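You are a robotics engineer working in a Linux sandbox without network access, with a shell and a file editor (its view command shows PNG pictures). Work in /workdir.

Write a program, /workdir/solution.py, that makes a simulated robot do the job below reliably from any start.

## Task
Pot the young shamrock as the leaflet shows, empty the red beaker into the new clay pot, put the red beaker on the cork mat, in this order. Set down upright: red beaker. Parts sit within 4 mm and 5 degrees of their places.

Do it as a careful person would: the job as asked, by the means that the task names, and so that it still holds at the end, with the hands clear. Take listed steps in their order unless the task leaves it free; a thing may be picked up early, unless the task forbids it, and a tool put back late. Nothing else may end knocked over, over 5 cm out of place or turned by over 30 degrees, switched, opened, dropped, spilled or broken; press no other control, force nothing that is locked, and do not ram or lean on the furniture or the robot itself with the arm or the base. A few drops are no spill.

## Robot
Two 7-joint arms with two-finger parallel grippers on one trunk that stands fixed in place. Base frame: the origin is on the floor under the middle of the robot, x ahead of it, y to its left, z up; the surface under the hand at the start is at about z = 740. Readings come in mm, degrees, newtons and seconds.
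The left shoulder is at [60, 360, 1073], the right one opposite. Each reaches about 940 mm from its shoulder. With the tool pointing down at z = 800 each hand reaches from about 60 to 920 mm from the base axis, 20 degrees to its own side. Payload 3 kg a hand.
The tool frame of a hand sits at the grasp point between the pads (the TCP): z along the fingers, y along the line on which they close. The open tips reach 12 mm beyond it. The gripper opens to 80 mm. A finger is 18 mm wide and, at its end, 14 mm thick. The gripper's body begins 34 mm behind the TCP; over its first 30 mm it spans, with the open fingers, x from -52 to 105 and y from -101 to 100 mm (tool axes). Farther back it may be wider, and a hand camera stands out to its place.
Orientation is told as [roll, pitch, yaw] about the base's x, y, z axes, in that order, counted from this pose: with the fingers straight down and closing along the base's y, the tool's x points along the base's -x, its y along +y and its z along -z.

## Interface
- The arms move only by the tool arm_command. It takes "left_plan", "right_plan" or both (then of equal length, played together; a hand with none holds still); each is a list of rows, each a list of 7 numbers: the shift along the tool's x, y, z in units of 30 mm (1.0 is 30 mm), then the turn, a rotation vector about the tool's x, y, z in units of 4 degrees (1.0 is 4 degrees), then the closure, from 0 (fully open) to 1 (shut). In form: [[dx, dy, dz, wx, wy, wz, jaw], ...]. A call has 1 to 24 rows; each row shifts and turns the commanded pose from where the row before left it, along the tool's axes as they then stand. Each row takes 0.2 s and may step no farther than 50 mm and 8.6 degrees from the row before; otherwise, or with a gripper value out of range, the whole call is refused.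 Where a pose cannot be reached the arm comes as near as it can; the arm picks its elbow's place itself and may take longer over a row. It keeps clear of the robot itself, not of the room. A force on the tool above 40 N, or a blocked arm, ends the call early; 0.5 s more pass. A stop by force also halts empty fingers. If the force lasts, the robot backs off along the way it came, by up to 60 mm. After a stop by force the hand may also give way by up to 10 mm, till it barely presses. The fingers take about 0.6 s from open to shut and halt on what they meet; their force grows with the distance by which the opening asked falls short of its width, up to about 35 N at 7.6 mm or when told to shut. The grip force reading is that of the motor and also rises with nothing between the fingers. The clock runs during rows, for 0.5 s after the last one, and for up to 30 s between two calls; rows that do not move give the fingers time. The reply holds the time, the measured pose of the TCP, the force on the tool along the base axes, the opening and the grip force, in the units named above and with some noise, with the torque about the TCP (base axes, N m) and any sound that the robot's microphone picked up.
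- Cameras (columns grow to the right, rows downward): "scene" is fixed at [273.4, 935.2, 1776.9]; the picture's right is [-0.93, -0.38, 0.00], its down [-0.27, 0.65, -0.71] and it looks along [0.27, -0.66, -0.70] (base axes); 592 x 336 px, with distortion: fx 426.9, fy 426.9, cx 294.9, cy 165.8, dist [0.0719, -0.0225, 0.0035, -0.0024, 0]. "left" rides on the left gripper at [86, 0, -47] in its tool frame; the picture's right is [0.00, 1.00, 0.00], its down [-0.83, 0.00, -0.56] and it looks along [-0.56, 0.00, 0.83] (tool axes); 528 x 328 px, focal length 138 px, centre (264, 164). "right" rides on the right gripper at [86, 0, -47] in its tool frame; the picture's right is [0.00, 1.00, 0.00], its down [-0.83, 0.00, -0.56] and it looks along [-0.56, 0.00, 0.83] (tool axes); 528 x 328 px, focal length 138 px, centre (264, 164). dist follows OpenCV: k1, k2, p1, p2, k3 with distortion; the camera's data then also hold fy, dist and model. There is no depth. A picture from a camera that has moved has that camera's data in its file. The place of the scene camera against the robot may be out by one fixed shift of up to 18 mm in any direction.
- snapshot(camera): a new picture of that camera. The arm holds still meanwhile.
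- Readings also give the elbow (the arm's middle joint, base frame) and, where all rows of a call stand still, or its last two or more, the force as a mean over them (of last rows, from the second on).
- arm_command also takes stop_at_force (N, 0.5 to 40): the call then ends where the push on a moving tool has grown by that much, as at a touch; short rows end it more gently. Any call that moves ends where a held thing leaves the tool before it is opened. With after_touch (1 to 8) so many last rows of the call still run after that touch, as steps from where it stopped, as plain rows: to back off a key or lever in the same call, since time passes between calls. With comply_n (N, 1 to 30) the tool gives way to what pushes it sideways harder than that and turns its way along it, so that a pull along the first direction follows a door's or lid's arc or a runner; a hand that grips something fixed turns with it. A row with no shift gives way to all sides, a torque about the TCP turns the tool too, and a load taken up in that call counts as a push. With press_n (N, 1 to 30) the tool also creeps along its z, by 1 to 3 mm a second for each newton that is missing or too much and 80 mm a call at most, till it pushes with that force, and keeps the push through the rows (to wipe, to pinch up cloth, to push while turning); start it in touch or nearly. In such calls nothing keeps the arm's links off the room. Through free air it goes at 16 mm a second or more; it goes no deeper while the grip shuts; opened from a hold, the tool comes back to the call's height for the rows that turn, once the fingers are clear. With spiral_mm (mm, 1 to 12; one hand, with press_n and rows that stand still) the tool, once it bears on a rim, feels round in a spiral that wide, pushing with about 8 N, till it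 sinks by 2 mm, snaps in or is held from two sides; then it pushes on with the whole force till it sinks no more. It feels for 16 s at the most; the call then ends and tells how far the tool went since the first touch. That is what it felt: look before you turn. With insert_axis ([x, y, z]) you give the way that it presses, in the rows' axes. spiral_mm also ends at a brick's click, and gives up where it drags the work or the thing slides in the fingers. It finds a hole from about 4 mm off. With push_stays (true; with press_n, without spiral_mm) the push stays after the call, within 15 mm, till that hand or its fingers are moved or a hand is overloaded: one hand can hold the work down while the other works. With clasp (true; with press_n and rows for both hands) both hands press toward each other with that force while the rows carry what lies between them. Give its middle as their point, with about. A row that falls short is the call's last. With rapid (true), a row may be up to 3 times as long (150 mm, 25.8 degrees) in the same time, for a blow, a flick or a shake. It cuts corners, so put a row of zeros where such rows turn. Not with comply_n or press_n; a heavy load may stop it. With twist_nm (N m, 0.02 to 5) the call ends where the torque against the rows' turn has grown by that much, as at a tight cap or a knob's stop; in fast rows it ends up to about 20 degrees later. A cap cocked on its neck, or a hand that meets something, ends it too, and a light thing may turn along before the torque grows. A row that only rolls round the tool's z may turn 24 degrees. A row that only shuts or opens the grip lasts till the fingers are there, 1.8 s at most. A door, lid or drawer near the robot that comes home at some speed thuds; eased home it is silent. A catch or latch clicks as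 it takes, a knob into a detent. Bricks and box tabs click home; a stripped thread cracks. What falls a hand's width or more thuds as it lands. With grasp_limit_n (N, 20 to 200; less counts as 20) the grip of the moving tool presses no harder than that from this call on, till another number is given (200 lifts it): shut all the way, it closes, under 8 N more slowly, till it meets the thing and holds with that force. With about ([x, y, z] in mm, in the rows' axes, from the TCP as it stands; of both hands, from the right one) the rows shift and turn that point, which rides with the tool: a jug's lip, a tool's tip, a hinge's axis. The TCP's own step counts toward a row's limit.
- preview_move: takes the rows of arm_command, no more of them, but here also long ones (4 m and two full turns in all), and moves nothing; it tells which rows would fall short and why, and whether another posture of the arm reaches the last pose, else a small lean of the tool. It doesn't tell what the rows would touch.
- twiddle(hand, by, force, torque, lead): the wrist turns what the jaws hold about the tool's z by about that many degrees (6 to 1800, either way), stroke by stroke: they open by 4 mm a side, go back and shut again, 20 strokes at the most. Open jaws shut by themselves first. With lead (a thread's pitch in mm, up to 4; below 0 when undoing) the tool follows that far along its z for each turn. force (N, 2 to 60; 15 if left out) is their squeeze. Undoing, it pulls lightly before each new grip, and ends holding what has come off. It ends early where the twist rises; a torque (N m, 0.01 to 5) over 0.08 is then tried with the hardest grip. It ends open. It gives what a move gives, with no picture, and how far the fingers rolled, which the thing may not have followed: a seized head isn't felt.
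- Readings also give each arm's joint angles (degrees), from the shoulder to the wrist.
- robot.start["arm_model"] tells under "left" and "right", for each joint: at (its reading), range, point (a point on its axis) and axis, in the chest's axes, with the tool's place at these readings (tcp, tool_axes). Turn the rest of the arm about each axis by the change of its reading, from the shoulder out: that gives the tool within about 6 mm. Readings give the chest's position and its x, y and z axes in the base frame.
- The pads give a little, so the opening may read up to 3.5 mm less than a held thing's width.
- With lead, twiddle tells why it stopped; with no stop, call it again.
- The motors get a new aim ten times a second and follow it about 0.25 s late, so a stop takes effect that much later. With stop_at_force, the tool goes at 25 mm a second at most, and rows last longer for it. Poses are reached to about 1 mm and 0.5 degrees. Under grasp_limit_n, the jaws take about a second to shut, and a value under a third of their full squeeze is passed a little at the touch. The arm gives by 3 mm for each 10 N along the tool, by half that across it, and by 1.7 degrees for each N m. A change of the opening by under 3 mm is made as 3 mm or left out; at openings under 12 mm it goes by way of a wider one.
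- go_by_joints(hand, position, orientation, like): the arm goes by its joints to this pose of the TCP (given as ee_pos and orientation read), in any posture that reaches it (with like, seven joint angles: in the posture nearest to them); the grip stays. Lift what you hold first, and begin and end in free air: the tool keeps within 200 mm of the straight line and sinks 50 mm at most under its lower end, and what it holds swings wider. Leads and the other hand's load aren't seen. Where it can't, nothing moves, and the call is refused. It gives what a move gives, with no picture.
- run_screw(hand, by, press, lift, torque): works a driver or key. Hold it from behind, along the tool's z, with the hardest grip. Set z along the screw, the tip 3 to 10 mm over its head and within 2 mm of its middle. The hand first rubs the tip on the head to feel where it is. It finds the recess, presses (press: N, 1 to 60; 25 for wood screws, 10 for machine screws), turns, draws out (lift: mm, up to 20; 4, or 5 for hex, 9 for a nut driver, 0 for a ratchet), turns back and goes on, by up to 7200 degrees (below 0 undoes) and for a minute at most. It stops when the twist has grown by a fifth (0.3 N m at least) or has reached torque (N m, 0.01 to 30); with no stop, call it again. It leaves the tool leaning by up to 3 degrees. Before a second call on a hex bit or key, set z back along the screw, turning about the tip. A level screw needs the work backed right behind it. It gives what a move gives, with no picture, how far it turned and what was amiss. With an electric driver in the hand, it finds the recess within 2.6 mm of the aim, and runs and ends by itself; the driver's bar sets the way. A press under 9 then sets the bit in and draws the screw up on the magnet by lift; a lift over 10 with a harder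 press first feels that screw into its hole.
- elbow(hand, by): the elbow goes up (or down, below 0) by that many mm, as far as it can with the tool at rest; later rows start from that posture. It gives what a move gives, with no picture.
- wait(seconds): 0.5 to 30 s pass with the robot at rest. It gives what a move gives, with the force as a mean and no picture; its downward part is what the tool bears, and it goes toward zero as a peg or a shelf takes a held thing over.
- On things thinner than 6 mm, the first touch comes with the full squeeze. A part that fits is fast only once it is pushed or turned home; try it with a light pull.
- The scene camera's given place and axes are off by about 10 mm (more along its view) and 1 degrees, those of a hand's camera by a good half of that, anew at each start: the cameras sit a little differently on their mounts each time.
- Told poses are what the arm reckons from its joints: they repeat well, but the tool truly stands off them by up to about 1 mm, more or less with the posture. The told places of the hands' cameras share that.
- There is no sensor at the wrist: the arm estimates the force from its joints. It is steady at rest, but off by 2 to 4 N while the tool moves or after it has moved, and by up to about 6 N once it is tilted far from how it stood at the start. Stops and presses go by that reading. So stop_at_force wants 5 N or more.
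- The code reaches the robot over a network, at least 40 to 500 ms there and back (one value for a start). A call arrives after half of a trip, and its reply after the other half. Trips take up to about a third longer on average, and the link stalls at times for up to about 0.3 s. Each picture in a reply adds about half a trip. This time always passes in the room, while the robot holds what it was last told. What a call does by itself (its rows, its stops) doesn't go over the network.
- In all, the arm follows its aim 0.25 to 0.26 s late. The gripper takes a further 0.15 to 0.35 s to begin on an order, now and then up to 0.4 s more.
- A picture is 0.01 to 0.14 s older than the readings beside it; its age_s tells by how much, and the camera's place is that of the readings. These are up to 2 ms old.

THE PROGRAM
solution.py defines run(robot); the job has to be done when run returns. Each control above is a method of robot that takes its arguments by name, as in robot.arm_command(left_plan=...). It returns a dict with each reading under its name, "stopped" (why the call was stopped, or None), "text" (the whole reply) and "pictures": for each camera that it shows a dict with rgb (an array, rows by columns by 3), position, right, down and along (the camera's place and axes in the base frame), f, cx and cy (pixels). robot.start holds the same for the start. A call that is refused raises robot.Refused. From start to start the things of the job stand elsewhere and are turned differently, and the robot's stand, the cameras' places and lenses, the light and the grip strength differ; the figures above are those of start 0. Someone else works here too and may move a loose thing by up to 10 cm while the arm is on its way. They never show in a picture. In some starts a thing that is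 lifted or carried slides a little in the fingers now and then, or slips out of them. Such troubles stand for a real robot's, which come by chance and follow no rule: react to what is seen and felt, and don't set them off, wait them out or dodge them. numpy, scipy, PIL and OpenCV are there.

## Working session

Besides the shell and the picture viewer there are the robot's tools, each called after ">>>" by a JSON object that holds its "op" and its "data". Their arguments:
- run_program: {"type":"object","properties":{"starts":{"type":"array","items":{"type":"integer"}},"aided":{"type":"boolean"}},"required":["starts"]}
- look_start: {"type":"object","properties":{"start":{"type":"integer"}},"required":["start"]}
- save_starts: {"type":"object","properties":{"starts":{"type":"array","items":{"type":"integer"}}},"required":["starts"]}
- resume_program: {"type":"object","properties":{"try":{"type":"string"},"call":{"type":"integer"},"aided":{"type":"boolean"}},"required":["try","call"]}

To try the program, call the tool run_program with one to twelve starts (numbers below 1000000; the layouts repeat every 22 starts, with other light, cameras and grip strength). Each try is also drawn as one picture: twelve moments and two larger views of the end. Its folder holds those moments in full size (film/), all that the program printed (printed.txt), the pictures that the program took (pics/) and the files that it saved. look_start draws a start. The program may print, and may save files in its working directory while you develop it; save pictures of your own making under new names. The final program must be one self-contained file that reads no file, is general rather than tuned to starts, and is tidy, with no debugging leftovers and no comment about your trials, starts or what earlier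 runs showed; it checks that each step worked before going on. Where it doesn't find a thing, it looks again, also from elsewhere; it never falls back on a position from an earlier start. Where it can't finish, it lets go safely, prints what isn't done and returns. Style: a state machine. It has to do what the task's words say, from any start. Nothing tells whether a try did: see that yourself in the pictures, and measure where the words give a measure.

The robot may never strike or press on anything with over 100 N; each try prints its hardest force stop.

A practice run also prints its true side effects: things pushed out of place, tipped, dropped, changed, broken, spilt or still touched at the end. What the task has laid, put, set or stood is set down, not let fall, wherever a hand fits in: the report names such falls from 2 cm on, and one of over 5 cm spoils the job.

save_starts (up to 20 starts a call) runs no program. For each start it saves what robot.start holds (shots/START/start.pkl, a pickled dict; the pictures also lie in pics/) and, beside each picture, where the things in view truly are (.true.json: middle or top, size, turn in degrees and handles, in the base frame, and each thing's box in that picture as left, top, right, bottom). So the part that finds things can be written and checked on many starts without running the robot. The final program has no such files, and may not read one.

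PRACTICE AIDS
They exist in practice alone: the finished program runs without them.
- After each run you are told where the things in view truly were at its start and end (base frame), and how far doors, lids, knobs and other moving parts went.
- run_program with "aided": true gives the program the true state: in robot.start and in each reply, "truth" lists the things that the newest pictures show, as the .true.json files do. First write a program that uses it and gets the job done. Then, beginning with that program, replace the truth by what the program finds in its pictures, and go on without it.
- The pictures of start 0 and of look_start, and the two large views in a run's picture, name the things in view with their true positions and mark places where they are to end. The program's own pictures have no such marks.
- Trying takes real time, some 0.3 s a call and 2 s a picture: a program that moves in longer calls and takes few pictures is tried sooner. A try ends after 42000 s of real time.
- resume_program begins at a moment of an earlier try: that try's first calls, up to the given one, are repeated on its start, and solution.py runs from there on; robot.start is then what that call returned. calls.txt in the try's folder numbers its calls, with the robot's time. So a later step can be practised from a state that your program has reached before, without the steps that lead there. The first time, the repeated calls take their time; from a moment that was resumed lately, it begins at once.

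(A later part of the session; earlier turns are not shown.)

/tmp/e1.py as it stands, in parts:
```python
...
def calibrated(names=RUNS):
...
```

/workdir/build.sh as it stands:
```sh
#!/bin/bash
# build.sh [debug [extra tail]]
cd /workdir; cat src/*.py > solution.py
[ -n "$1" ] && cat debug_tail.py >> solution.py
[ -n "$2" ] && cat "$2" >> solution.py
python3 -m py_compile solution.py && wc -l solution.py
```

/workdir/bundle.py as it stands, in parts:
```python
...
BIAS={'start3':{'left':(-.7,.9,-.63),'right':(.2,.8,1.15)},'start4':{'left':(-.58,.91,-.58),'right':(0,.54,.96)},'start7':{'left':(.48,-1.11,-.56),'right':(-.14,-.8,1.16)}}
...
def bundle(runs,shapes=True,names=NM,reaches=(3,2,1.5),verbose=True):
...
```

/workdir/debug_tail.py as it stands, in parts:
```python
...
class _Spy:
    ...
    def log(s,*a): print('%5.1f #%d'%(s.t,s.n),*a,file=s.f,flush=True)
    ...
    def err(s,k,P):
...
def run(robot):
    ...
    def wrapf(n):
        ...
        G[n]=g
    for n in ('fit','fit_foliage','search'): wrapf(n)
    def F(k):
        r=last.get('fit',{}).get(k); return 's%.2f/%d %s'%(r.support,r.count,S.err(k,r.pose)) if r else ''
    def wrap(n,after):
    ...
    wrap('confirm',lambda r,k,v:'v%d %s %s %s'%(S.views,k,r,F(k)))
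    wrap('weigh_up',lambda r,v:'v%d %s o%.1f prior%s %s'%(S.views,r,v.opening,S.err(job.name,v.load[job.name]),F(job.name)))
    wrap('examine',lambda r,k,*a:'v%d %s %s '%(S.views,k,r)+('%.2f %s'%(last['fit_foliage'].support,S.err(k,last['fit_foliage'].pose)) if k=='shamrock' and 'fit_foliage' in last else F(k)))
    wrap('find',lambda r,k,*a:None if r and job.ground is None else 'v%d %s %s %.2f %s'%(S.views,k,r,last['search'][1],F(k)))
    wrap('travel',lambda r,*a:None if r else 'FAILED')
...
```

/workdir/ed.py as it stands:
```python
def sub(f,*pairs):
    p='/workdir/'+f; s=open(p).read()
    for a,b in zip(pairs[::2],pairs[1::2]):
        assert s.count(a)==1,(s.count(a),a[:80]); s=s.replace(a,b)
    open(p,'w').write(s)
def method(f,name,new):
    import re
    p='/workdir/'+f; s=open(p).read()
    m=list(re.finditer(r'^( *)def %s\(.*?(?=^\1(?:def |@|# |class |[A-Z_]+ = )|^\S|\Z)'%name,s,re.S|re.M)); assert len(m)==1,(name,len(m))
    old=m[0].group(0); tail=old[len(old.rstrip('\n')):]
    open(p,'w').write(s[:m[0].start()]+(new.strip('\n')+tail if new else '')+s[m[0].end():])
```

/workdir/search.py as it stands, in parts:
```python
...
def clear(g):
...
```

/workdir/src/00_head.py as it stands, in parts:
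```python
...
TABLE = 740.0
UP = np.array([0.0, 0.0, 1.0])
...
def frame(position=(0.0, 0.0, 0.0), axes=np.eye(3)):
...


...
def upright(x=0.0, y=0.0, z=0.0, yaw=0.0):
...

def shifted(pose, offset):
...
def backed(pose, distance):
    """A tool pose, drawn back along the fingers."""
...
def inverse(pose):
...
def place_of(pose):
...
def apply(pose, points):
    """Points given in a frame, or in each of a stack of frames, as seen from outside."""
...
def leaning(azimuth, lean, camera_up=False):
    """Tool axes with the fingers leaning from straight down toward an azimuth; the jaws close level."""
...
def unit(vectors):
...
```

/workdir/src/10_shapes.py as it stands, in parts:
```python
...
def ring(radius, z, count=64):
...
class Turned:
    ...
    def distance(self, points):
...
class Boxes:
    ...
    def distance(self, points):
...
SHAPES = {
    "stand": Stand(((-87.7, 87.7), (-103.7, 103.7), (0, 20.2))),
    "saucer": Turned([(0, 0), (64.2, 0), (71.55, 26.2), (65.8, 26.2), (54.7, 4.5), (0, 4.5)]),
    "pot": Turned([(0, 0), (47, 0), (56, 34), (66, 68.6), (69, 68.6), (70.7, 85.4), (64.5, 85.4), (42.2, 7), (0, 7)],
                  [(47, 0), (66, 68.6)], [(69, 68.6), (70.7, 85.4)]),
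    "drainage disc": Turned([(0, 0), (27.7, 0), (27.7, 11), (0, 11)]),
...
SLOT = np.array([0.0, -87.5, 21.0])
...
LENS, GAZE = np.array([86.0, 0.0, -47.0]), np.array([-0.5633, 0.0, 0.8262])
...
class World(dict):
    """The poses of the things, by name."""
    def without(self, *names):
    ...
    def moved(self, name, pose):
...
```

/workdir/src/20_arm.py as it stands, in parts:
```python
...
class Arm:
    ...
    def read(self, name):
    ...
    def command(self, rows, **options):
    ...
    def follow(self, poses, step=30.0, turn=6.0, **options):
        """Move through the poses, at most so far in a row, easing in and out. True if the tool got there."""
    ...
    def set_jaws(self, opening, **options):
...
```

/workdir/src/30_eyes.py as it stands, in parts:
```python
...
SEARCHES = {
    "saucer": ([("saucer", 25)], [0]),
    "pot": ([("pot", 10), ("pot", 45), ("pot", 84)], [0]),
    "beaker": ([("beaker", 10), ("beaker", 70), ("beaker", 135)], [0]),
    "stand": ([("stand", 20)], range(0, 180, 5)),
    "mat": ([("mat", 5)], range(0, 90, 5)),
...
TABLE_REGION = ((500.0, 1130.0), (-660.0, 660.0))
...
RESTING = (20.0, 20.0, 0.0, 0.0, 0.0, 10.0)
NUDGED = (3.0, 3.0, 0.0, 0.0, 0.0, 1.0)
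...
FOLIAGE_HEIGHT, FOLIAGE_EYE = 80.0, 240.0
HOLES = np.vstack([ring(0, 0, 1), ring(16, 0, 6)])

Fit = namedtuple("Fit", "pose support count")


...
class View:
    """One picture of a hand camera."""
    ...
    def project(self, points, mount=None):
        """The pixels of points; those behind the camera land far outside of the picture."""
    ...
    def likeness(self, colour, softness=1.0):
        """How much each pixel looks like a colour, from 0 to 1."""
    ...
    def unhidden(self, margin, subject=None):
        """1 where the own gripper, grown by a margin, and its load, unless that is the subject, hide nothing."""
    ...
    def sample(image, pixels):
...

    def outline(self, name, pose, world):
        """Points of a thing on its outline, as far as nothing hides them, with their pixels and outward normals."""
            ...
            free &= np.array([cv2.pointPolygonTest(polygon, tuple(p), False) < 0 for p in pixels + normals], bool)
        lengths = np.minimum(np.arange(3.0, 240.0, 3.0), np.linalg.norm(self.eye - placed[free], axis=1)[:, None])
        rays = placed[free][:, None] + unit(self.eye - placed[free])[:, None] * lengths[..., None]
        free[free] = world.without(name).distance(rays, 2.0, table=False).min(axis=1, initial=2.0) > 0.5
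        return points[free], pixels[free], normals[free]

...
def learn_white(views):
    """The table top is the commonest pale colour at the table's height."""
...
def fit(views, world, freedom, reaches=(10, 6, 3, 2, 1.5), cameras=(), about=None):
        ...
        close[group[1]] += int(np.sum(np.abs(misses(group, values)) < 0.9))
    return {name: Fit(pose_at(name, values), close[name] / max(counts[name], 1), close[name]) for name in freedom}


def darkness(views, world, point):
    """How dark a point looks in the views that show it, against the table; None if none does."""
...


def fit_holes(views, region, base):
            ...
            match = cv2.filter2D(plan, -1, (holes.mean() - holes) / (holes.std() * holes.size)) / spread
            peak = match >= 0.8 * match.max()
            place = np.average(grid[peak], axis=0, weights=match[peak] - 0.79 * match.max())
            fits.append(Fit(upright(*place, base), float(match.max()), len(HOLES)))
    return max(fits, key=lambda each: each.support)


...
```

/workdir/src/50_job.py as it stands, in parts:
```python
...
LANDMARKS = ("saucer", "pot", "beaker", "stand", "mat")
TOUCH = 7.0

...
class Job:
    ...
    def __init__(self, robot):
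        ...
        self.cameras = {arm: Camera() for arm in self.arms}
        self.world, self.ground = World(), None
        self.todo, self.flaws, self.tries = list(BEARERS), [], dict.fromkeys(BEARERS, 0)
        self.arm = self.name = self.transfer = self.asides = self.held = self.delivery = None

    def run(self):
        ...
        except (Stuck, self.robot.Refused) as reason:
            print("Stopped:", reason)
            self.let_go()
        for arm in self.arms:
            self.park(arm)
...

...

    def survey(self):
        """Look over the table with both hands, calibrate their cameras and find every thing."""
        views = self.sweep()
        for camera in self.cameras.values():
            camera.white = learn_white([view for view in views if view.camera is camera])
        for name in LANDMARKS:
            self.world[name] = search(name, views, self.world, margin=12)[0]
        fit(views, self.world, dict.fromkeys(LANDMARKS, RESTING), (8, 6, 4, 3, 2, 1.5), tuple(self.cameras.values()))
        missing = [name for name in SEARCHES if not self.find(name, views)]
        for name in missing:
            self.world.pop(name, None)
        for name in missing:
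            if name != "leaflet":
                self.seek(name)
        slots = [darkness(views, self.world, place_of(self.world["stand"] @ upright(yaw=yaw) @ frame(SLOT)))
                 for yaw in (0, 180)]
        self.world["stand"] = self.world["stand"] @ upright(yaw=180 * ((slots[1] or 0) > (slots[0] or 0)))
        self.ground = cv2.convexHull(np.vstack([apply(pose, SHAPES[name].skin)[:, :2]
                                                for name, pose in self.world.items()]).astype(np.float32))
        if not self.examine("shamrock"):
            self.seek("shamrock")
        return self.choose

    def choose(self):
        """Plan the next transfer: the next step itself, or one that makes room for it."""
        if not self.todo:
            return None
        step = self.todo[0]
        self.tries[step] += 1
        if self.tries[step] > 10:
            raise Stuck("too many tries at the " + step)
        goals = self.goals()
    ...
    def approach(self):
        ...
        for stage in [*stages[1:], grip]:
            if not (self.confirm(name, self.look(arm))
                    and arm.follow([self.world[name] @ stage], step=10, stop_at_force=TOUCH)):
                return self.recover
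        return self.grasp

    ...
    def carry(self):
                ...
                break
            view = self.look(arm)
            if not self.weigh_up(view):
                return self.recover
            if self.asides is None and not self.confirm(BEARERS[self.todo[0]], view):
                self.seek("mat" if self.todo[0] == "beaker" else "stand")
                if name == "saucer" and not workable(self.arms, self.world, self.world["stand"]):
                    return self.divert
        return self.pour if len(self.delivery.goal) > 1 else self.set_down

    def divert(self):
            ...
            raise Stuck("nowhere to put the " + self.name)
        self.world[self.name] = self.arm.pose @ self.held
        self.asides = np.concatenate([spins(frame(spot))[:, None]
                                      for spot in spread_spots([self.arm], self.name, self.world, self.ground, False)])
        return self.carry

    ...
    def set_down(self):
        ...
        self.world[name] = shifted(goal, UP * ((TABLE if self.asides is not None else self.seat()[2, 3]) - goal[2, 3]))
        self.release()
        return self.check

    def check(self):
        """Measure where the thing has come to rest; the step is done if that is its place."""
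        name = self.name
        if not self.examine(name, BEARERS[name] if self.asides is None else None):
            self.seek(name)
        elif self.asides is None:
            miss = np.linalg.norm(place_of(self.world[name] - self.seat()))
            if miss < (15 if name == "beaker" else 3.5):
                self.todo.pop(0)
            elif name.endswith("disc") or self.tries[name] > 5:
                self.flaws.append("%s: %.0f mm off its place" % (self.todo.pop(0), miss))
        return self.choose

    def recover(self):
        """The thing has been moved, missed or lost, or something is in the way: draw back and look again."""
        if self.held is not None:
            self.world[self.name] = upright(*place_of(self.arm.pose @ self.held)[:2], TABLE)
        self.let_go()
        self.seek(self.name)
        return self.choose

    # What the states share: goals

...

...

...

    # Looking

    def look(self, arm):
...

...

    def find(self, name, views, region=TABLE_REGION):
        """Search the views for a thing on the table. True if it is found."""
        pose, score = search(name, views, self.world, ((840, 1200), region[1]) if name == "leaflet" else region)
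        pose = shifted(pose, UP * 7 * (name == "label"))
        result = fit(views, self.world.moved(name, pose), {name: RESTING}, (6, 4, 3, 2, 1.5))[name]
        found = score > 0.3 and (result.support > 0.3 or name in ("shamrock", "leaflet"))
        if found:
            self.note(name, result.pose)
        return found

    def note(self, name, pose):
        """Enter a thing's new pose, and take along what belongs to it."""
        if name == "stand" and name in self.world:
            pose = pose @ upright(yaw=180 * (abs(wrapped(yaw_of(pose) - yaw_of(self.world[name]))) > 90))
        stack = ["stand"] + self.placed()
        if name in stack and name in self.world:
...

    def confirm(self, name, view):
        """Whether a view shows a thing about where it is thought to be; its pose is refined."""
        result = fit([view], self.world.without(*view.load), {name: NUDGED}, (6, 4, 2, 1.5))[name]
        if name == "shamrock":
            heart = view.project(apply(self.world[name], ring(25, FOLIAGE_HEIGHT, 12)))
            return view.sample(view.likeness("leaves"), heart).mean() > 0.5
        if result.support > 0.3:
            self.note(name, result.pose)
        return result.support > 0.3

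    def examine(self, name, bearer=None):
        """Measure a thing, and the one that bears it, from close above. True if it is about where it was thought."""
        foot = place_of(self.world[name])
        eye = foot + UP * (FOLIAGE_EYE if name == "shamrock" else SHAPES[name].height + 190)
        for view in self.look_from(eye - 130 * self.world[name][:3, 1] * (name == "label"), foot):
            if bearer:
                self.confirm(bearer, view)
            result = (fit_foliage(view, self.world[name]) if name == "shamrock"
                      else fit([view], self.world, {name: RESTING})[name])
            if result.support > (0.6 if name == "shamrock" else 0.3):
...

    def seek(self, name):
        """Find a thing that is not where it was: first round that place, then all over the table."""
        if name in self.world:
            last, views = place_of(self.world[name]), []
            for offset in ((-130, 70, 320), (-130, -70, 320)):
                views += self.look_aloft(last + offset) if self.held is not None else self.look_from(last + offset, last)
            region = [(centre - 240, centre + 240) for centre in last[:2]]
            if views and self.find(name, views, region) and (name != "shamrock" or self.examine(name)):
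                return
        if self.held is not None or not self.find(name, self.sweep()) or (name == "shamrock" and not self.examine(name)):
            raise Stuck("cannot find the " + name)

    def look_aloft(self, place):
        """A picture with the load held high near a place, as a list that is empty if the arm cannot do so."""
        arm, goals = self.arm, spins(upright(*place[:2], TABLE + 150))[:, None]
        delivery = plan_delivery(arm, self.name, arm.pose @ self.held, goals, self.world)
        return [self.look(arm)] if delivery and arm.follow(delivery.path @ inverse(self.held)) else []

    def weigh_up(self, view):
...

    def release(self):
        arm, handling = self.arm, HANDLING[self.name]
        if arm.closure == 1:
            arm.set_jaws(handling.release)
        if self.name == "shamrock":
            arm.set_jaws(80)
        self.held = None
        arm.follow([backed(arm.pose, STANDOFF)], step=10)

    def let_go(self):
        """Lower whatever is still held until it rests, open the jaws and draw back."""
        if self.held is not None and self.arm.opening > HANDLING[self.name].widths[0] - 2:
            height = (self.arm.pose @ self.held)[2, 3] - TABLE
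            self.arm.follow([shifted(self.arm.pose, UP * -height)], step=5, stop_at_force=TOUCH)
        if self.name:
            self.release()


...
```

```bash
cd /workdir && python3 - <<'E'
from ed import *
sub('src/30_eyes.py','''            peak = match >= 0.8 * match.max()
            place = np.average(grid[peak], axis=0, weights=match[peak] - 0.79 * match.max())
''','''            place = np.average(grid.reshape(-1, 2), axis=0, weights=np.exp(40 * (match - match.max())).ravel())
''')
E
python3 /tmp/h2.py
```

```text
table 37 rms 16.03 max 54.7 [0.13 0.3  0.84] false 0.38
held 18 rms 0.91 max 2.3 [0.67 0.7  0.79] false 0.45
top 7 rms 0.23 max 0.4 [0.81 0.82 0.84] false 0.32
other 10 rms 14.18 max 32.8 [0.25 0.26 0.79] false 0.39
036_start3 4.4s holes 0.97 [0.8 0.3] [-0.2  0.4] [0.2 0.2] [-0.4  0.2] [-0.1  0.1] [-0.5  0.6] ('l', [-0.1, -0.6, -0.4], [-0.1, 0.02, -0.0]) ('r', [-0.5, -0.2, -0.3], [-0.03, 0.01, -0.03])
036_start4 4.5s holes 0.88 [-0.9  0.3] [-0.4  0.1] [-0.2  0.1] [0.1 0.1] [-0.2 -0.2] [ 0.2 -0.5] ('l', [-0.5, 0.1, -0.1], [0.08, 0.09, -0.07]) ('r', [-0.3, -0.3, -0.0], [0.05, 0.01, -0.12])
037_start2 4.7s holes 0.93 [0.1 0.7] [-0.2  1.2] [-0.1  0.9] [-0.5 -0. ] [0.1 0.4] [0.1 0.4] ('l', [0.2, 0.1, -0.9], [0.03, 0.04, -0.02]) ('r', [0.2, -0.1, -0.3], [-0.02, -0.06, 0.03])
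037_start7 4.7s holes 0.95 [-0.1 -0. ] [-0.2  0.3] [-0.3  0.2] [-0.  0.] [ 0.1 -0.1] [ 0.8 -0.1] ('l', [-0.3, -0.2, -0.4], [-0.09, 0.05, -0.03]) ('r', [0.0, 0.6, -0.1], [0.09, -0.01, -0.01])
038_start3 4.8s holes 0.96 [0.5 0.3] [-0.2  0.3] [0.4 0.1] [-0.2  0.1] [-0.1 -0. ] [-0.3  0.3] ('l', [-0.1, -0.5, -0.4], [-0.1, 0.02, 0.02]) ('r', [-0.2, -0.1, -0.3], [-0.1, -0.02, 0.01])
038_start4 4.5s holes 0.89 [-0.   0.2] [-0.3  0.2] [-0.5 -0.4] [-0.   0.3] [-0.1  0. ] [ 0.2 -0. ] ('l', [-0.3, 0.5, 0.2], [0.12, 0.03, -0.03]) ('r', [-0.2, -0.3, -0.2], [0.0, -0.01, -0.06])
038_start7 4.5s holes 0.95 [-0.3  0.7] [-0.2  0.3] [-0.3  0.3] [0.6 0. ] [0.3 0.3] [0.8 0. ] ('l', [-0.3, 0.0, -0.4], [-0.0, 0.08, -0.02]) ('r', [-0.5, 0.2, -0.6], [-0.02, 0.1, 0.03])
```

```bash
cd /workdir && cat > /tmp/h3.py <<'E'
exec(open('/tmp/e1.py').read().split("if __name__=='__main__':\n    V=")[0])
V=calibrated(); n='drainage disc'; out=[]
for v in V:
    if n in v.W and v.truth[n]['tilt']<2 and v.i>10 and not v.load and v.W[n][2,3]<745:
        P=v.W[n]; d=apply(inverse(v.tool),place_of(P)[None])[0]
        if np.hypot(*d[:2])>25 or d[2]>150: continue
        r=fit_holes([v],[(c-40,c+40) for c in place_of(P)[:2]],P[2,3]); out.append('%s:%d d%.0f %.1f %.2f'%(v.run[2]+v.run[9:],v.i,d[2],np.linalg.norm(place_of(r.pose-P)),r.support))
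print(' | '.join(out))
E
python3 /tmp/h3.py
```

```text
63:28 d62 0.6 0.91 | 63:29 d18 0.6 0.87 | 64:26 d63 0.5 0.83 | 64:27 d18 0.5 0.79 | 72:40 d63 1.0 0.89 | 72:41 d40 1.0 0.89 | 72:42 d18 1.3 0.88 | 72:45 d63 0.0 0.91 | 72:46 d40 0.6 0.87 | 72:47 d17 0.6 0.77 | 72:50 d64 0.1 0.91 | 72:51 d39 0.1 0.90 | 72:52 d18 0.6 0.78 | 77:25 d63 0.1 0.88 | 77:26 d41 0.5 0.88 | 77:27 d17 0.3 0.88 | 83:25 d65 1.2 0.92 | 83:26 d41 0.7 0.91 | 83:27 d18 0.6 0.87 | 84:25 d63 0.6 0.79 | 84:26 d41 0.2 0.83 | 84:27 d19 0.2 0.82 | 87:28 d64 0.1 0.88 | 87:29 d41 0.1 0.88 | 87:30 d18 0.0 0.88
```

```bash
cd /workdir && cat > /tmp/x_drop.py <<'E'

def run(robot):
    S=_Spy(robot); job=Job(S); arm=job.arms[0]; rng=np.random.default_rng(1)
    def cen(k): return np.array(S.T[k]['centre'],float)
    for k in ('coir disc','drainage disc'):
        home=cen(k); first=True
        confs=[(l,u,ov,rel) for l,u in ((0,0),(7,0),(14,0),(14,1)) for ov in (4,7) for rel in (58,62,72)]*2
        for l,u,ov,rel in confs:
            c=cen(k); az=rng.uniform(-15,15)+(180 if u else 0)+(0 if k[0]=='c' or not u else 999)
            if az>500: continue
            h=SHAPES[k].height+1
            tool=backed(frame((c[0],c[1],740+h-ov),leaning(az,l,bool(u))),10)
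            arm.closure=1-78/80
            if first: arm.follow([shifted(tool,UP*120)]); S.snapshot(camera='left'); first=False
            if not arm.follow([shifted(tool,UP*25),tool],step=12): S.log('unreach'); continue
            arm.set_jaws(0,grasp_limit_n=20); o=arm.opening
            up=shifted(arm.pose,UP*(26 if k[0]=='d' else 15)+np.clip(home-c,-8,8)*(1,1,0)+rng.uniform(-.5,.5,3))
            arm.follow([up],step=10); a=cen(k); P=arm.pose; tilt=S.T[k]['tilt']
            arm.set_jaws(rel); arm.command([[0]*6+[arm.closure]]*2); b=cen(k)
            ax=np.column_stack([unit(P[:3,0]*(1,1,0)),P[:3,1]])
            S.log('DROP',k[:4],l,u,ov,rel,'%.1f'%o,tilt,*np.round((b-a)@ax,1),*np.round((a-place_of(P))@ax,1),S.T[k]['yaw'])
        arm.follow([shifted(arm.pose,UP*150)])
E
./build.sh debug /tmp/x_drop.py
```

```text
1464 solution.py
```

>>> {"op": "run_program", "data": {"starts": [3], "aided": true}}

```text
start 3: the program ran to its end; ended at 677 s after 426 calls; force stops 0; side effects: none; picture: runs/039_start3/film.png
truly, at the start (base frame, mm): wooden pot stand middle [741.0, 20.0, 750.0], turned -89.0 degrees; yellow name label middle [632.0, -127.0, 769.0], turned -100.0 degrees; glazed saucer middle [639.0, 271.0, 753.0], turned -81.0 degrees; new clay pot middle [852.0, 247.0, 783.0], turned -76.0 degrees; drainage disc middle [782.0, 441.0, 746.0], turned -102.0 degrees; coir disc middle [615.0, 434.0, 747.0], turned 7.0 degrees; young shamrock middle [670.0, -422.0, 763.0], turned 180.0 degrees; red beaker middle [753.0, -165.0, 810.0], turned 157.0 degrees; cork mat top [625.0, -265.0, 745.0], turned -118.0 degrees; fifth young leaf tuft middle [655.0, -400.0, 834.0], turned to 0.0 degrees (shut -45.0, open 60.0); fourth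 young leaf tuft middle [686.0, -401.0, 836.0], turned to 0.0 degrees (shut -45.0, open 60.0); first young leaf tuft middle [642.0, -430.0, 830.0], turned to 0.0 degrees (shut -45.0, open 60.0); third young leaf tuft middle [695.0, -429.0, 838.0], turned to 0.0 degrees (shut -45.0, open 60.0); second young leaf tuft middle [670.0, -450.0, 834.0], turned to 0.0 degrees (shut -45.0, open 60.0)
truly, at the end (base frame, mm): wooden pot stand middle [741.0, 20.0, 750.0], turned -89.0 degrees; yellow name label middle [632.0, -127.0, 769.0], turned -100.0 degrees; glazed saucer middle [639.0, 271.0, 753.0], turned -81.0 degrees; new clay pot middle [852.0, 247.0, 783.0], turned -76.0 degrees; drainage disc middle [782.0, 441.0, 746.0], turned -102.0 degrees; coir disc middle [615.0, 434.0, 747.0], turned 6.0 degrees; young shamrock middle [670.0, -422.0, 763.0], turned 180.0 degrees; red beaker middle [753.0, -165.0, 810.0], turned 157.0 degrees; cork mat top [625.0, -265.0, 745.0], turned -118.0 degrees; fifth young leaf tuft middle [655.0, -400.0, 834.0], turned to 0.0 degrees (shut -45.0, open 60.0); fourth young leaf tuft middle [686.0, -401.0, 836.0], turned to 0.0 degrees (shut -45.0, open 60.0); first young leaf tuft middle [642.0, -430.0, 830.0], turned to 0.0 degrees (shut -45.0, open 60.0); third young leaf tuft middle [695.0, -429.0, 838.0], turned to 0.0 degrees (shut -45.0, open 60.0); second young leaf tuft middle [670.0, -450.0, 834.0], turned to 0.0 degrees (shut -45.0, open 60.0)
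truly, parts that move: fifth young leaf tuft turns from -45 (shut) to 60 (open) degrees: 0 at the start, 0 to 0 on the way, 0 at the end; fourth young leaf tuft turns from -45 (shut) to 60 (open) degrees: 0 at the start, 0 to 0 on the way, 0 at the end; first young leaf tuft turns from -45 (shut) to 60 (open) degrees: 0 at the start, 0 to 0 on the way, 0 at the end; third young leaf tuft turns from -45 (shut) to 60 (open) degrees: 0 at the start, 0 to 0 on the way, 0 at the end; second young leaf tuft turns from -45 (shut) to 60 (open) degrees: 0 at the start, 0 to 0 on the way, 0 at the end
```

```bash
cd /workdir && cat > /tmp/dl.py <<'E'
import sys,glob,collections,numpy as np
G=collections.defaultdict(list)
for f in glob.glob('/workdir/runs/%s*/log.txt'%sys.argv[1]):
    for l in open(f):
        if 'DROP' in l: w=l.split('DROP')[1].split(); G[tuple(w[:4])].append(w[4:])
        elif 'STOP' not in l: print(l.strip()[:100])
for k,a in G.items(): print(*k,' | '.join('%s o%s t%s (%s,%s)'%tuple(x[:5]) for x in a))
E
python3 /tmp/dl.py 039
```

```text
coir 0 0 4 58 o53.4 t0 (-0.0,1.0) | 62 o53.4 t0 (0.0,-0.1) | 72 o53.4 t0 (0.0,-1.0) | 58 o53.4 t0 (0.2,1.0) | 62 o53.4 t0 (0.0,0.0) | 72 o53.4 t0 (0.0,0.0)
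coir 0 0 7 58 o53.7 t0 (-1.0,0.1) | 62 o54.1 t0 (0.0,-0.0) | 72 o54.1 t0 (0.0,0.1) | 58 o53.7 t0 (0.0,-0.1) | 62 o54.1 t0 (1.2,2.0) | 72 o53.7 t0 (-0.1,-1.0)
coir 7 0 4 58 o53.0 t0 (0.2,-1.0) | 62 o53.7 t0 (0.0,-0.0) | 72 o53.4 t0 (0.0,0.0) | 58 o53.7 t0 (0.0,-0.1) | 62 o53.4 t0 (-1.0,1.1) | 72 o53.7 t0 (0.0,-0.0)
coir 7 0 7 58 o54.1 t0 (0.0,-0.0) | 62 o54.1 t0 (0.0,0.0) | 72 o54.1 t0 (0.0,-0.0) | 58 o53.7 t0 (0.0,0.1) | 62 o54.1 t0 (0.0,0.0) | 72 o54.1 t0 (0.0,-0.0)
coir 14 0 4 58 o53.4 t0 (0.0,0.0) | 62 o53.4 t0 (0.0,0.0) | 72 o53.4 t0 (0.0,-0.1) | 58 o53.4 t0 (0.0,0.0) | 62 o53.4 t0 (0.0,0.0) | 72 o53.4 t0 (0.0,-0.0)
coir 14 0 7 58 o54.1 t0 (0.0,-0.0) | 62 o54.1 t0 (1.0,0.3) | 72 o54.1 t0 (0.0,0.0) | 58 o54.1 t0 (0.7,-2.1) | 62 o53.7 t0 (0.0,-0.1) | 72 o54.1 t0 (0.0,0.0)
coir 14 1 4 58 o53.4 t0 (0.0,-0.0) | 62 o53.7 t0 (0.0,0.0) | 72 o53.4 t0 (0.1,-1.0) | 58 o53.7 t0 (-1.0,0.1) | 62 o53.4 t0 (0.0,0.1) | 72 o53.4 t0 (-0.5,-1.9)
coir 14 1 7 58 o54.1 t0 (0.0,-0.0) | 62 o54.1 t0 (0.0,0.0) | 72 o53.7 t0 (0.1,2.0) | 58 o54.1 t0 (0.0,0.0) | 62 o54.1 t0 (0.0,0.0) | 72 o54.1 t0 (0.0,-0.0)
drai 0 0 4 58 o53.4 t0 (0.0,0.0) | 62 o53.4 t0 (-1.0,0.1) | 72 o53.4 t0 (0.0,-0.0) | 58 o53.7 t0 (-0.4,3.2) | 62 o53.4 t0 (0.0,-0.0) | 72 o53.7 t0 (0.0,-0.0)
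drai 0 0 7 58 o54.4 t0 (0.0,0.0) | 62 o54.4 t0 (0.0,0.0) | 72 o54.4 t0 (-1.0,-0.0) | 58 o54.1 t0 (0.0,0.0) | 62 o54.1 t0 (0.0,-0.0) | 72 o54.1 t0 (0.0,-0.1)
drai 7 0 4 58 o53.7 t0 (-0.2,-1.0) | 62 o53.4 t0 (0.0,-0.0) | 72 o53.7 t0 (0.0,0.1) | 58 o53.7 t0 (0.0,0.0) | 62 o53.7 t0 (0.0,0.1) | 72 o53.7 t0 (0.0,0.0)
drai 7 0 7 58 o54.4 t0 (1.0,-0.2) | 62 o54.1 t0 (-0.0,-1.0) | 72 o54.1 t0 (0.0,-0.2) | 58 o53.7 t0 (1.7,1.4) | 62 o54.1 t0 (-0.9,1.1) | 72 o54.1 t0 (0.0,0.0)
drai 14 0 4 58 o53.7 t0 (0.0,-0.0) | 62 o53.7 t0 (0.0,-0.0) | 72 o53.7 t0 (-0.1,0.9) | 58 o53.7 t0 (0.0,-0.1) | 62 o53.4 t0 (0.0,0.0) | 72 o53.7 t0 (0.0,0.0)
drai 14 0 7 58 o54.1 t0 (-1.0,1.2) | 62 o54.1 t0 (0.0,-0.0) | 72 o54.1 t0 (0.0,-0.1) | 58 o54.1 t0 (0.0,0.1) | 62 o54.1 t0 (0.0,-0.0) | 72 o54.1 t0 (0.0,0.0)
```

```bash
cd /workdir && python3 - <<'E'
s=open('/tmp/x_drop.py').read()
s=s.replace("confs=[(l,u,ov,rel) for l,u in ((0,0),(7,0),(14,0),(14,1)) for ov in (4,7) for rel in (58,62,72)]*2","confs=[(l,0,4.5,rel) for l in (0,10) for rel in (54,54.8,55.6,56.5,62,80)]*10")
s=s.replace("(26 if k[0]=='d' else 15)","26").replace("arm.set_jaws(rel); arm","arm.set_jaws(rel); held=cen(k)[2]>755; o2=arm.opening; arm.set_jaws(max(rel,62)); arm").replace("k[:4],l,u,ov,rel,'%.1f'%o,tilt","k[:4],0,0,rel,'%.1f'%o2,int(held)")
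open('/tmp/x_drop.py','w').write(s)
s=open('/tmp/dl.py').read()
s=s[:s.index('for k,a in G')]+"""for k,a in G.items():
    a=np.array(a,float); d=np.hypot(a[:,2],a[:,3]); print(k[0],k[3],len(a),'open %.1f held %.1f'%(a[:,0].mean(),a[:,1].mean()),np.sort(d)[::-1][:8].round(1))
"""
open('/tmp/dl.py','w').write(s)
E
./build.sh debug /tmp/x_drop.py
```

```text
1464 solution.py
```

>>> {"op": "run_program", "data": {"starts": [3], "aided": true}}

```text
start 3: the program ran to its end; ended at 2220 s after 1446 calls; force stops 0; side effects: none; picture: runs/040_start3/film.png
truly, at the start (base frame, mm): wooden pot stand middle [741.0, 20.0, 750.0], turned -89.0 degrees; yellow name label middle [632.0, -127.0, 769.0], turned -100.0 degrees; glazed saucer middle [639.0, 271.0, 753.0], turned -81.0 degrees; new clay pot middle [852.0, 247.0, 783.0], turned -76.0 degrees; drainage disc middle [782.0, 441.0, 746.0], turned -102.0 degrees; coir disc middle [615.0, 434.0, 747.0], turned 7.0 degrees; young shamrock middle [670.0, -422.0, 763.0], turned 180.0 degrees; red beaker middle [753.0, -165.0, 810.0], turned 157.0 degrees; cork mat top [625.0, -265.0, 745.0], turned -118.0 degrees; fifth young leaf tuft middle [655.0, -400.0, 834.0], turned to 0.0 degrees (shut -45.0, open 60.0); fourth young leaf tuft middle [686.0, -401.0, 836.0], turned to 0.0 degrees (shut -45.0, open 60.0); first young leaf tuft middle [642.0, -430.0, 830.0], turned to 0.0 degrees (shut -45.0, open 60.0); third young leaf tuft middle [695.0, -429.0, 838.0], turned to 0.0 degrees (shut -45.0, open 60.0); second young leaf tuft middle [670.0, -450.0, 834.0], turned to 0.0 degrees (shut -45.0, open 60.0)
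truly, at the end (base frame, mm): wooden pot stand middle [741.0, 20.0, 750.0], turned -89.0 degrees; yellow name label middle [632.0, -127.0, 769.0], turned -100.0 degrees; glazed saucer middle [639.0, 271.0, 753.0], turned -81.0 degrees; new clay pot middle [852.0, 247.0, 783.0], turned -76.0 degrees; drainage disc middle [782.0, 441.0, 746.0], turned -103.0 degrees; coir disc middle [615.0, 435.0, 747.0], turned 6.0 degrees; young shamrock middle [670.0, -422.0, 763.0], turned 180.0 degrees; red beaker middle [753.0, -165.0, 810.0], turned 157.0 degrees; cork mat top [625.0, -265.0, 745.0], turned -118.0 degrees; fifth young leaf tuft middle [655.0, -400.0, 834.0], turned to 0.0 degrees (shut -45.0, open 60.0); fourth young leaf tuft middle [686.0, -401.0, 836.0], turned to 0.0 degrees (shut -45.0, open 60.0); first young leaf tuft middle [642.0, -430.0, 830.0], turned to 0.0 degrees (shut -45.0, open 60.0); third young leaf tuft middle [695.0, -429.0, 838.0], turned to 0.0 degrees (shut -45.0, open 60.0); second young leaf tuft middle [670.0, -450.0, 834.0], turned to 0.0 degrees (shut -45.0, open 60.0)
truly, parts that move: fifth young leaf tuft turns from -45 (shut) to 60 (open) degrees: 0 at the start, 0 to 0 on the way, 0 at the end; fourth young leaf tuft turns from -45 (shut) to 60 (open) degrees: 0 at the start, 0 to 0 on the way, 0 at the end; first young leaf tuft turns from -45 (shut) to 60 (open) degrees: 0 at the start, 0 to 0 on the way, 0 at the end; third young leaf tuft turns from -45 (shut) to 60 (open) degrees: 0 at the start, 0 to 0 on the way, 0 at the end; second young leaf tuft turns from -45 (shut) to 60 (open) degrees: 0 at the start, 0 to 0 on the way, 0 at the end
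```

```bash
cd /workdir && python3 /tmp/dl.py 040
```

```text
coir 54 20 open 53.9 held 0.0 [4.1 3.5 2.1 1.1 1.1 1.1 1.  1. ]
coir 54.8 20 open 55.5 held 0.0 [5.8 2.3 1.5 1.1 1.  1.  1.  1. ]
coir 55.6 20 open 56.5 held 0.0 [1.4 1.  1.  1.  0.9 0.8 0.1 0.1]
coir 56.5 20 open 56.4 held 0.0 [2.1 2.  1.4 1.  0.9 0.1 0.1 0.1]
coir 62 20 open 61.9 held 0.0 [7.3 3.1 2.8 2.3 1.5 1.4 1.4 1.1]
coir 80 20 open 79.8 held 0.0 [2.3 2.  1.4 1.3 1.  1.  1.  1. ]
drai 54 20 open 54.2 held 0.0 [2.3 1.3 1.2 1.1 1.  1.  1.  0.9]
drai 54.8 20 open 55.0 held 0.0 [2.3 2.  1.3 1.1 1.  1.  1.  1. ]
drai 55.6 20 open 57.0 held 0.0 [2.2 1.  0.9 0.9 0.1 0.1 0.1 0.1]
drai 56.5 20 open 56.7 held 0.0 [1.4 1.1 1.  1.  1.  1.  1.  0.2]
drai 62 20 open 61.7 held 0.0 [4.5 1.1 1.1 1.  1.  1.  1.  1. ]
drai 80 20 open 79.8 held 0.0 [4.3 3.8 1.4 1.1 1.  1.  1.  1. ]
```

```bash
cd /workdir && sed -n '/#12[2-9] /p' runs/038_start3/log.txt | cut -c1-140
python3 - <<'E'
from ed import *
sub('src/30_eyes.py','''    return {name: Fit(pose_at(name, values), close[name] / max(counts[name], 1), close[name]) for name in freedom}
''','''    return {name: Fit(pose_at(name, values), close[name] / max(counts[name], 1), counts[name]) for name in freedom}
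''','''Fit = namedtuple("Fit", "pose support count")
''','''# A measured pose, the share of what was looked at that bears it out, and how many points of it were in sight.
Fit = namedtuple("Fit", "pose support count")
SURE, GONE, FEW = 0.55, 0.3, 40
''','''        lengths = np.minimum(np.arange(3.0, 240.0, 3.0), np.linalg.norm(self.eye - placed[free], axis=1)[:, None])
        rays = placed[free][:, None] + unit(self.eye - placed[free])[:, None] * lengths[..., None]
        free[free] = world.without(name).distance(rays, 2.0, table=False).min(axis=1, initial=2.0) > 0.5
''','''        free[free] = self.in_sight(placed[free], world.without(name))
''','''    def outline(self''','''    def in_sight(self, points, world):
        """Whether no thing stands between each point and the camera."""
        lengths = np.minimum(np.arange(3.0, 300.0, 3.0), np.linalg.norm(self.eye - points, axis=1)[:, None])
        rays = points[:, None] + unit(self.eye - points)[:, None] * lengths[..., None]
        return world.distance(rays, 2.0, table=False).min(axis=1, initial=2.0) > 0.5

    def shown(self, points, world):
        """The pixels of those points that nothing hides."""
        pixels = self.project(points)
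        return pixels[(self.sample(self.unhidden(2), pixels) > 0.99) & self.in_sight(points, world)]

    def outline(self''')
method('src/30_eyes.py','darkness','''
def darkness(views, world, points):
    """How dark some points look in the views that show them, against the table; 0 if none does."""
    levels = np.concatenate([view.sample(view.rgb[..., 1], view.shown(points, world)) / view.camera.white[1]
                             for view in views])
    return 1 - np.median(levels) if len(levels) else 0.0
''')
s=open('src/30_eyes.py').read().rstrip('\n')+'''


def surroundings(pose, span):
    return [(centre - span, centre + span) for centre in place_of(pose)[:2]]


def measure(name, view, world, freedom=NUDGED):
    """The pose of a thing near the place where it is thought to be."""
    pose = world[name]
    if name == "shamrock":
        heart = view.shown(apply(pose, np.vstack([ring(30, 75, 30), ring(20, 100, 30)])), world.without(name))
        return Fit(pose, view.sample(view.likeness("leaves"), heart).sum() / max(len(heart), 1), len(heart))
    if name == "drainage disc":
        return fit_holes([view], surroundings(pose, 30), pose[2, 3])
    return fit([view], world, {name: freedom}, (6, 4, 2, 1.5) if freedom is NUDGED else (10, 6, 3, 2, 1.5))[name]


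'''
open('src/30_eyes.py','w').write(s)
sub('src/30_eyes.py','float(match.max()), len(HOLES)))','float(match.max()), peak_size))'.replace('peak_size','match.size'))
open('src/40_planner.py','a').write('')
s=open('src/40_planner.py').read().rstrip('\n')+'''


def plan_peek(arm, name, start, target, side, world):
    """The way to a pose from which the camera of a loaded hand sees the target past one side of the load."""
    grip = inverse(start) @ arm.pose
    goals = []
    for axes in (spins(start) @ grip)[:, :3, :3]:
        eye = target - 380 * unit(axes @ (GAZE + (0, 0.9 * side, 0)) - 0.3 * UP)
        goals.append([frame(eye - axes @ LENS, axes) @ inverse(grip)])
    return plan_delivery(arm, name, start, np.array(goals), world)


'''
open('src/40_planner.py','w').write(s)
J='src/50_job.py'
sub(J,'''        self.world, self.ground = World(), None
''','''        self.world, self.ground, self.doubted = World(), None, set()
''','''            print("Stopped:", reason)
            self.let_go()
''','''            print("Stopped:", reason)
            self.give_up()
''')
method(J,'survey','''
    def survey(self):
        """Look over the table with both hands, calibrate their cameras and find every thing."""
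        views = self.sweep()
        for camera in self.cameras.values():
            camera.white = learn_white([view for view in views if view.camera is camera])
        for name in LANDMARKS:
            self.world[name] = search(name, views, self.world, margin=12)[0]
        fit(views, self.world, dict.fromkeys(LANDMARKS, RESTING), (8, 6, 4, 3, 2, 1.5), tuple(self.cameras.values()))
        missing = [name for name in [*SEARCHES, "drainage disc"] if not self.find(name, views)]
        for name in missing:
            self.world.pop(name, None)
        for name in missing:
            if name != "leaflet" and not self.seek(name):
                raise Stuck("cannot find the " + name)
        turns = [self.world["stand"] @ upright(yaw=yaw) for yaw in (0, 180)]
        self.world["stand"] = max(turns, key=lambda pose: darkness(views, self.world, apply(pose, SLOT[None])))
        self.ground = cv2.convexHull(np.vstack([apply(pose, SHAPES[name].skin)[:, :2]
                                                for name, pose in self.world.items()]).astype(np.float32))
        if not self.examine("shamrock"):
            self.doubted.add("shamrock")
        return self.locate

    def locate(self):
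        """Find again whatever is not where it was thought to be."""
        for name in sorted(self.doubted):
            if not self.seek(name):
                raise Stuck("cannot find the " + name)
        self.doubted.clear()
        return self.choose
''')
sub(J,'''            if not (self.confirm(name, self.look(arm))
                    and arm.follow([self.world[name] @ stage], step=10, stop_at_force=TOUCH)):
                return self.recover
''','''            view = self.look(arm)
            self.watch(view)
            if (self.doubted or not self.confirm(name, view)
                    or not arm.follow([self.world[name] @ stage], step=10, stop_at_force=TOUCH)):
                return self.recover
''','''            if self.asides is None and not self.confirm(BEARERS[self.todo[0]], view):
                self.seek("mat" if self.todo[0] == "beaker" else "stand")
                if name == "saucer" and not workable(self.arms, self.world, self.world["stand"]):
                    return self.divert
''','''            hidden = name == "beaker" and not looks
            if self.asides is None and (hidden or not self.confirm(BEARERS[self.todo[0]], view)):
                base = "mat" if self.todo[0] == "beaker" else "stand"
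                if not self.seek(base):
                    self.doubted.add(base)
                    return self.divert
                if name == "saucer" and not workable(self.arms, self.world, self.world["stand"]):
                    return self.divert
''')
method(J,'check','''
    def check(self):
        """Measure where the thing has come to rest; the step is done if that is its place."""
        name = self.name
        if not self.examine(name, *([] if self.asides is not None else ["mat" if name == "beaker" else "stand"])):
            self.doubted.add(name)
        elif self.asides is None:
            miss = np.linalg.norm(place_of(self.world[name] - self.seat()))
            last = name.endswith("disc") or self.tries[name] > 5
            if miss < (15 if name == "beaker" else 4 if last else 2.5):
                self.todo.pop(0)
            elif last:
                self.flaws.append("%s: %.0f mm off its place" % (self.todo.pop(0), miss))
        return self.locate
''')
method(J,'recover','''
    def recover(self):
        """The thing has been moved, missed or lost, or something is in the way: draw back and look again."""
        if self.held is not None:
            self.world[self.name] = upright(*place_of(self.arm.pose @ self.held)[:2], TABLE)
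        self.let_go()
        self.doubted.add(self.name)
        return self.locate
''')
method(J,'find','''
    def find(self, name, views, region=TABLE_REGION):
        """Search the views for a thing on the table. True if it is found."""
        if name == "drainage disc":
            result = fit_holes(views, region, TABLE)
            found = result.support > 0.65
        else:
            pose, score = search(name, views, self.world, ((840, 1200), region[1]) if name == "leaflet" else region)
            pose = shifted(pose, UP * 7 * (name == "label"))
            result = fit(views, self.world.moved(name, pose), {name: RESTING}, (6, 4, 3, 2, 1.5))[name]
            found = score > 0.3 and (result.support > SURE or name in ("shamrock", "leaflet"))
        if found:
            self.note(name, result.pose)
        return found
''')
method(J,'confirm','''
    def confirm(self, name, view):
        """False if a view shows that a thing is not where it is thought to be; else its pose is refined."""
        result = measure(name, view, self.world.without(*view.load))
        if result.count < FEW:
            return True
        sure = result.support > (0.7 if name == "stand" else SURE)
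        if sure:
            self.note(name, result.pose)
        return sure

    def watch(self, view):
        """Doubt the tall things on the table that a view shows to be gone."""
        for name in set(TALL) - set(self.placed()) - {self.name}:
            if np.linalg.norm(place_of(self.world[name]) - view.eye) < 400:
                result = measure(name, view, self.world)
                if result.count >= FEW and result.support < GONE:
                    self.doubted.add(name)
''')
method(J,'examine','''
    def examine(self, name, *bearers):
        """Measure a thing, and those that bear it, from close above. True if it is about where it was thought."""
        foot = place_of(self.world[name])
        eye = foot + UP * (FOLIAGE_EYE if name == "shamrock" else SHAPES[name].height + 190)
        for view in self.look_from(eye - 130 * self.world[name][:3, 1] * (name == "label"), foot):
            self.watch(view)
            self.doubted.update(bearer for bearer in bearers if not self.confirm(bearer, view))
            result = (fit_foliage(view, self.world[name]) if name == "shamrock"
                      else measure(name, view, self.world, RESTING))
            if result.support > SURE:
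                self.note(name, result.pose)
                return True
        return False
''')
method(J,'seek','''
    def seek(self, name):
        """Look for a thing round its last place, then all over the table. True if it is found."""
        def found(views, region):
            return views and self.find(name, views, region) and (name != "shamrock" or self.examine(name))

        if name in self.world:
            views = []
            for side in (1, -1):
                views += self.look_round(place_of(self.world[name]), side)
                result = measure(name, views[-1], self.world) if views and name != "shamrock" else None
                if result and result.count >= FEW and result.support > 0.75:
                    self.note(name, result.pose)
                    return True
            if found(views, surroundings(self.world[name], 240)):
                return True
        return self.held is None and found(self.sweep(), TABLE_REGION)
''')
method(J,'look_aloft','''
    def look_round(self, target, side):
        """A picture of a place from one side, as a list that is empty if no hand gets there."""
        if self.held is None:
            return self.look_from(target + (-130, 70 * side, 320), target)
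        arm = self.arm
        delivery = plan_peek(arm, self.name, arm.pose @ self.held, target, side, self.world)
        return [self.look(arm)] if delivery and arm.follow(delivery.path @ inverse(self.held)) else []
''')
method(J,'release','''
    def release(self):
        """Open the jaws, only just at first so that they do not fling the thing, and draw back."""
        arm, handling = self.arm, HANDLING[self.name]
        if arm.closure == 1:
            arm.set_jaws(min(arm.opening + 2.6, handling.release))
            arm.set_jaws(handling.release)
        if self.name == "shamrock":
            arm.set_jaws(80)
        self.held = None
        arm.follow([backed(arm.pose, STANDOFF)], step=10)
''')
sub(J,'''        if self.name:
            self.release()
''','''        self.release()

    def give_up(self):
        """Put whatever is still held down on a free spot."""
        if self.held is not None:
            load = self.arm.pose @ self.held
            delivery = plan_delivery(self.arm, self.name, load, self.free_places(), self.world)
            if delivery:
                self.arm.follow(delivery.path @ inverse(self.held))
            self.let_go()
''','''        self.world[self.name] = self.arm.pose @ self.held
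        self.asides = np.concatenate([spins(frame(spot))[:, None]
                                      for spot in spread_spots([self.arm], self.name, self.world, self.ground, False)])
''','''        self.asides = self.free_places()
''','''    # Looking
''','''    def free_places(self):
        """The goals of putting the held thing aside."""
        world = self.world.moved(self.name, self.arm.pose @ self.held)
        return np.concatenate([spins(frame(spot))[:, None]
                               for spot in spread_spots([self.arm], self.name, world, self.ground, False)])

    # Looking
''','TOUCH = 7.0','TALL = ("saucer", "pot", "shamrock", "label", "beaker")\nTOUCH = 7.0','if result.support > 0.3:\n            hanging','if result.support > (GONE if name == "shamrock" else SURE):\n            hanging')
sub('debug_tail.py',"    for n in ('fit','fit_foliage','search'): wrapf(n)\n","    for n in ('fit','fit_foliage','search','measure','fit_holes'): wrapf(n)\n",
"""    def F(k):
        r=last.get('fit',{}).get(k);""","""    def F(k,w='measure'):
        r=last.get('fit',{}).get(k) if w=='fit' else last.get(w);""","S.err(job.name,v.load[job.name]),F(job.name))","S.err(job.name,v.load[job.name]),F(job.name,'fit'))",
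"last['search'][1],F(k)))","last['search'][1],F(k,'fit_holes' if k[0]=='d' else 'fit')))\n    wrap('seek',lambda r,k:'v%d %s %s %s'%(S.views,k,bool(r),S.err(k,job.world.get(k))))\n    wrap('watch',lambda r,v:'v%d doubted %s'%(S.views,job.doubted) if job.doubted else None)")
E
./build.sh debug
```

```text
216.0 #122 confirm v39 shamrock True s0.47/57 e(3.9,0.2,0.0 y1) 
218.0 #124 confirm v40 shamrock True s0.49/67 e(4.5,-0.6,0.0 y1) 
223.9 #127 grasp open 33.7 -> recover intool [2.  6.1 2.9] 
1527 solution.py
```

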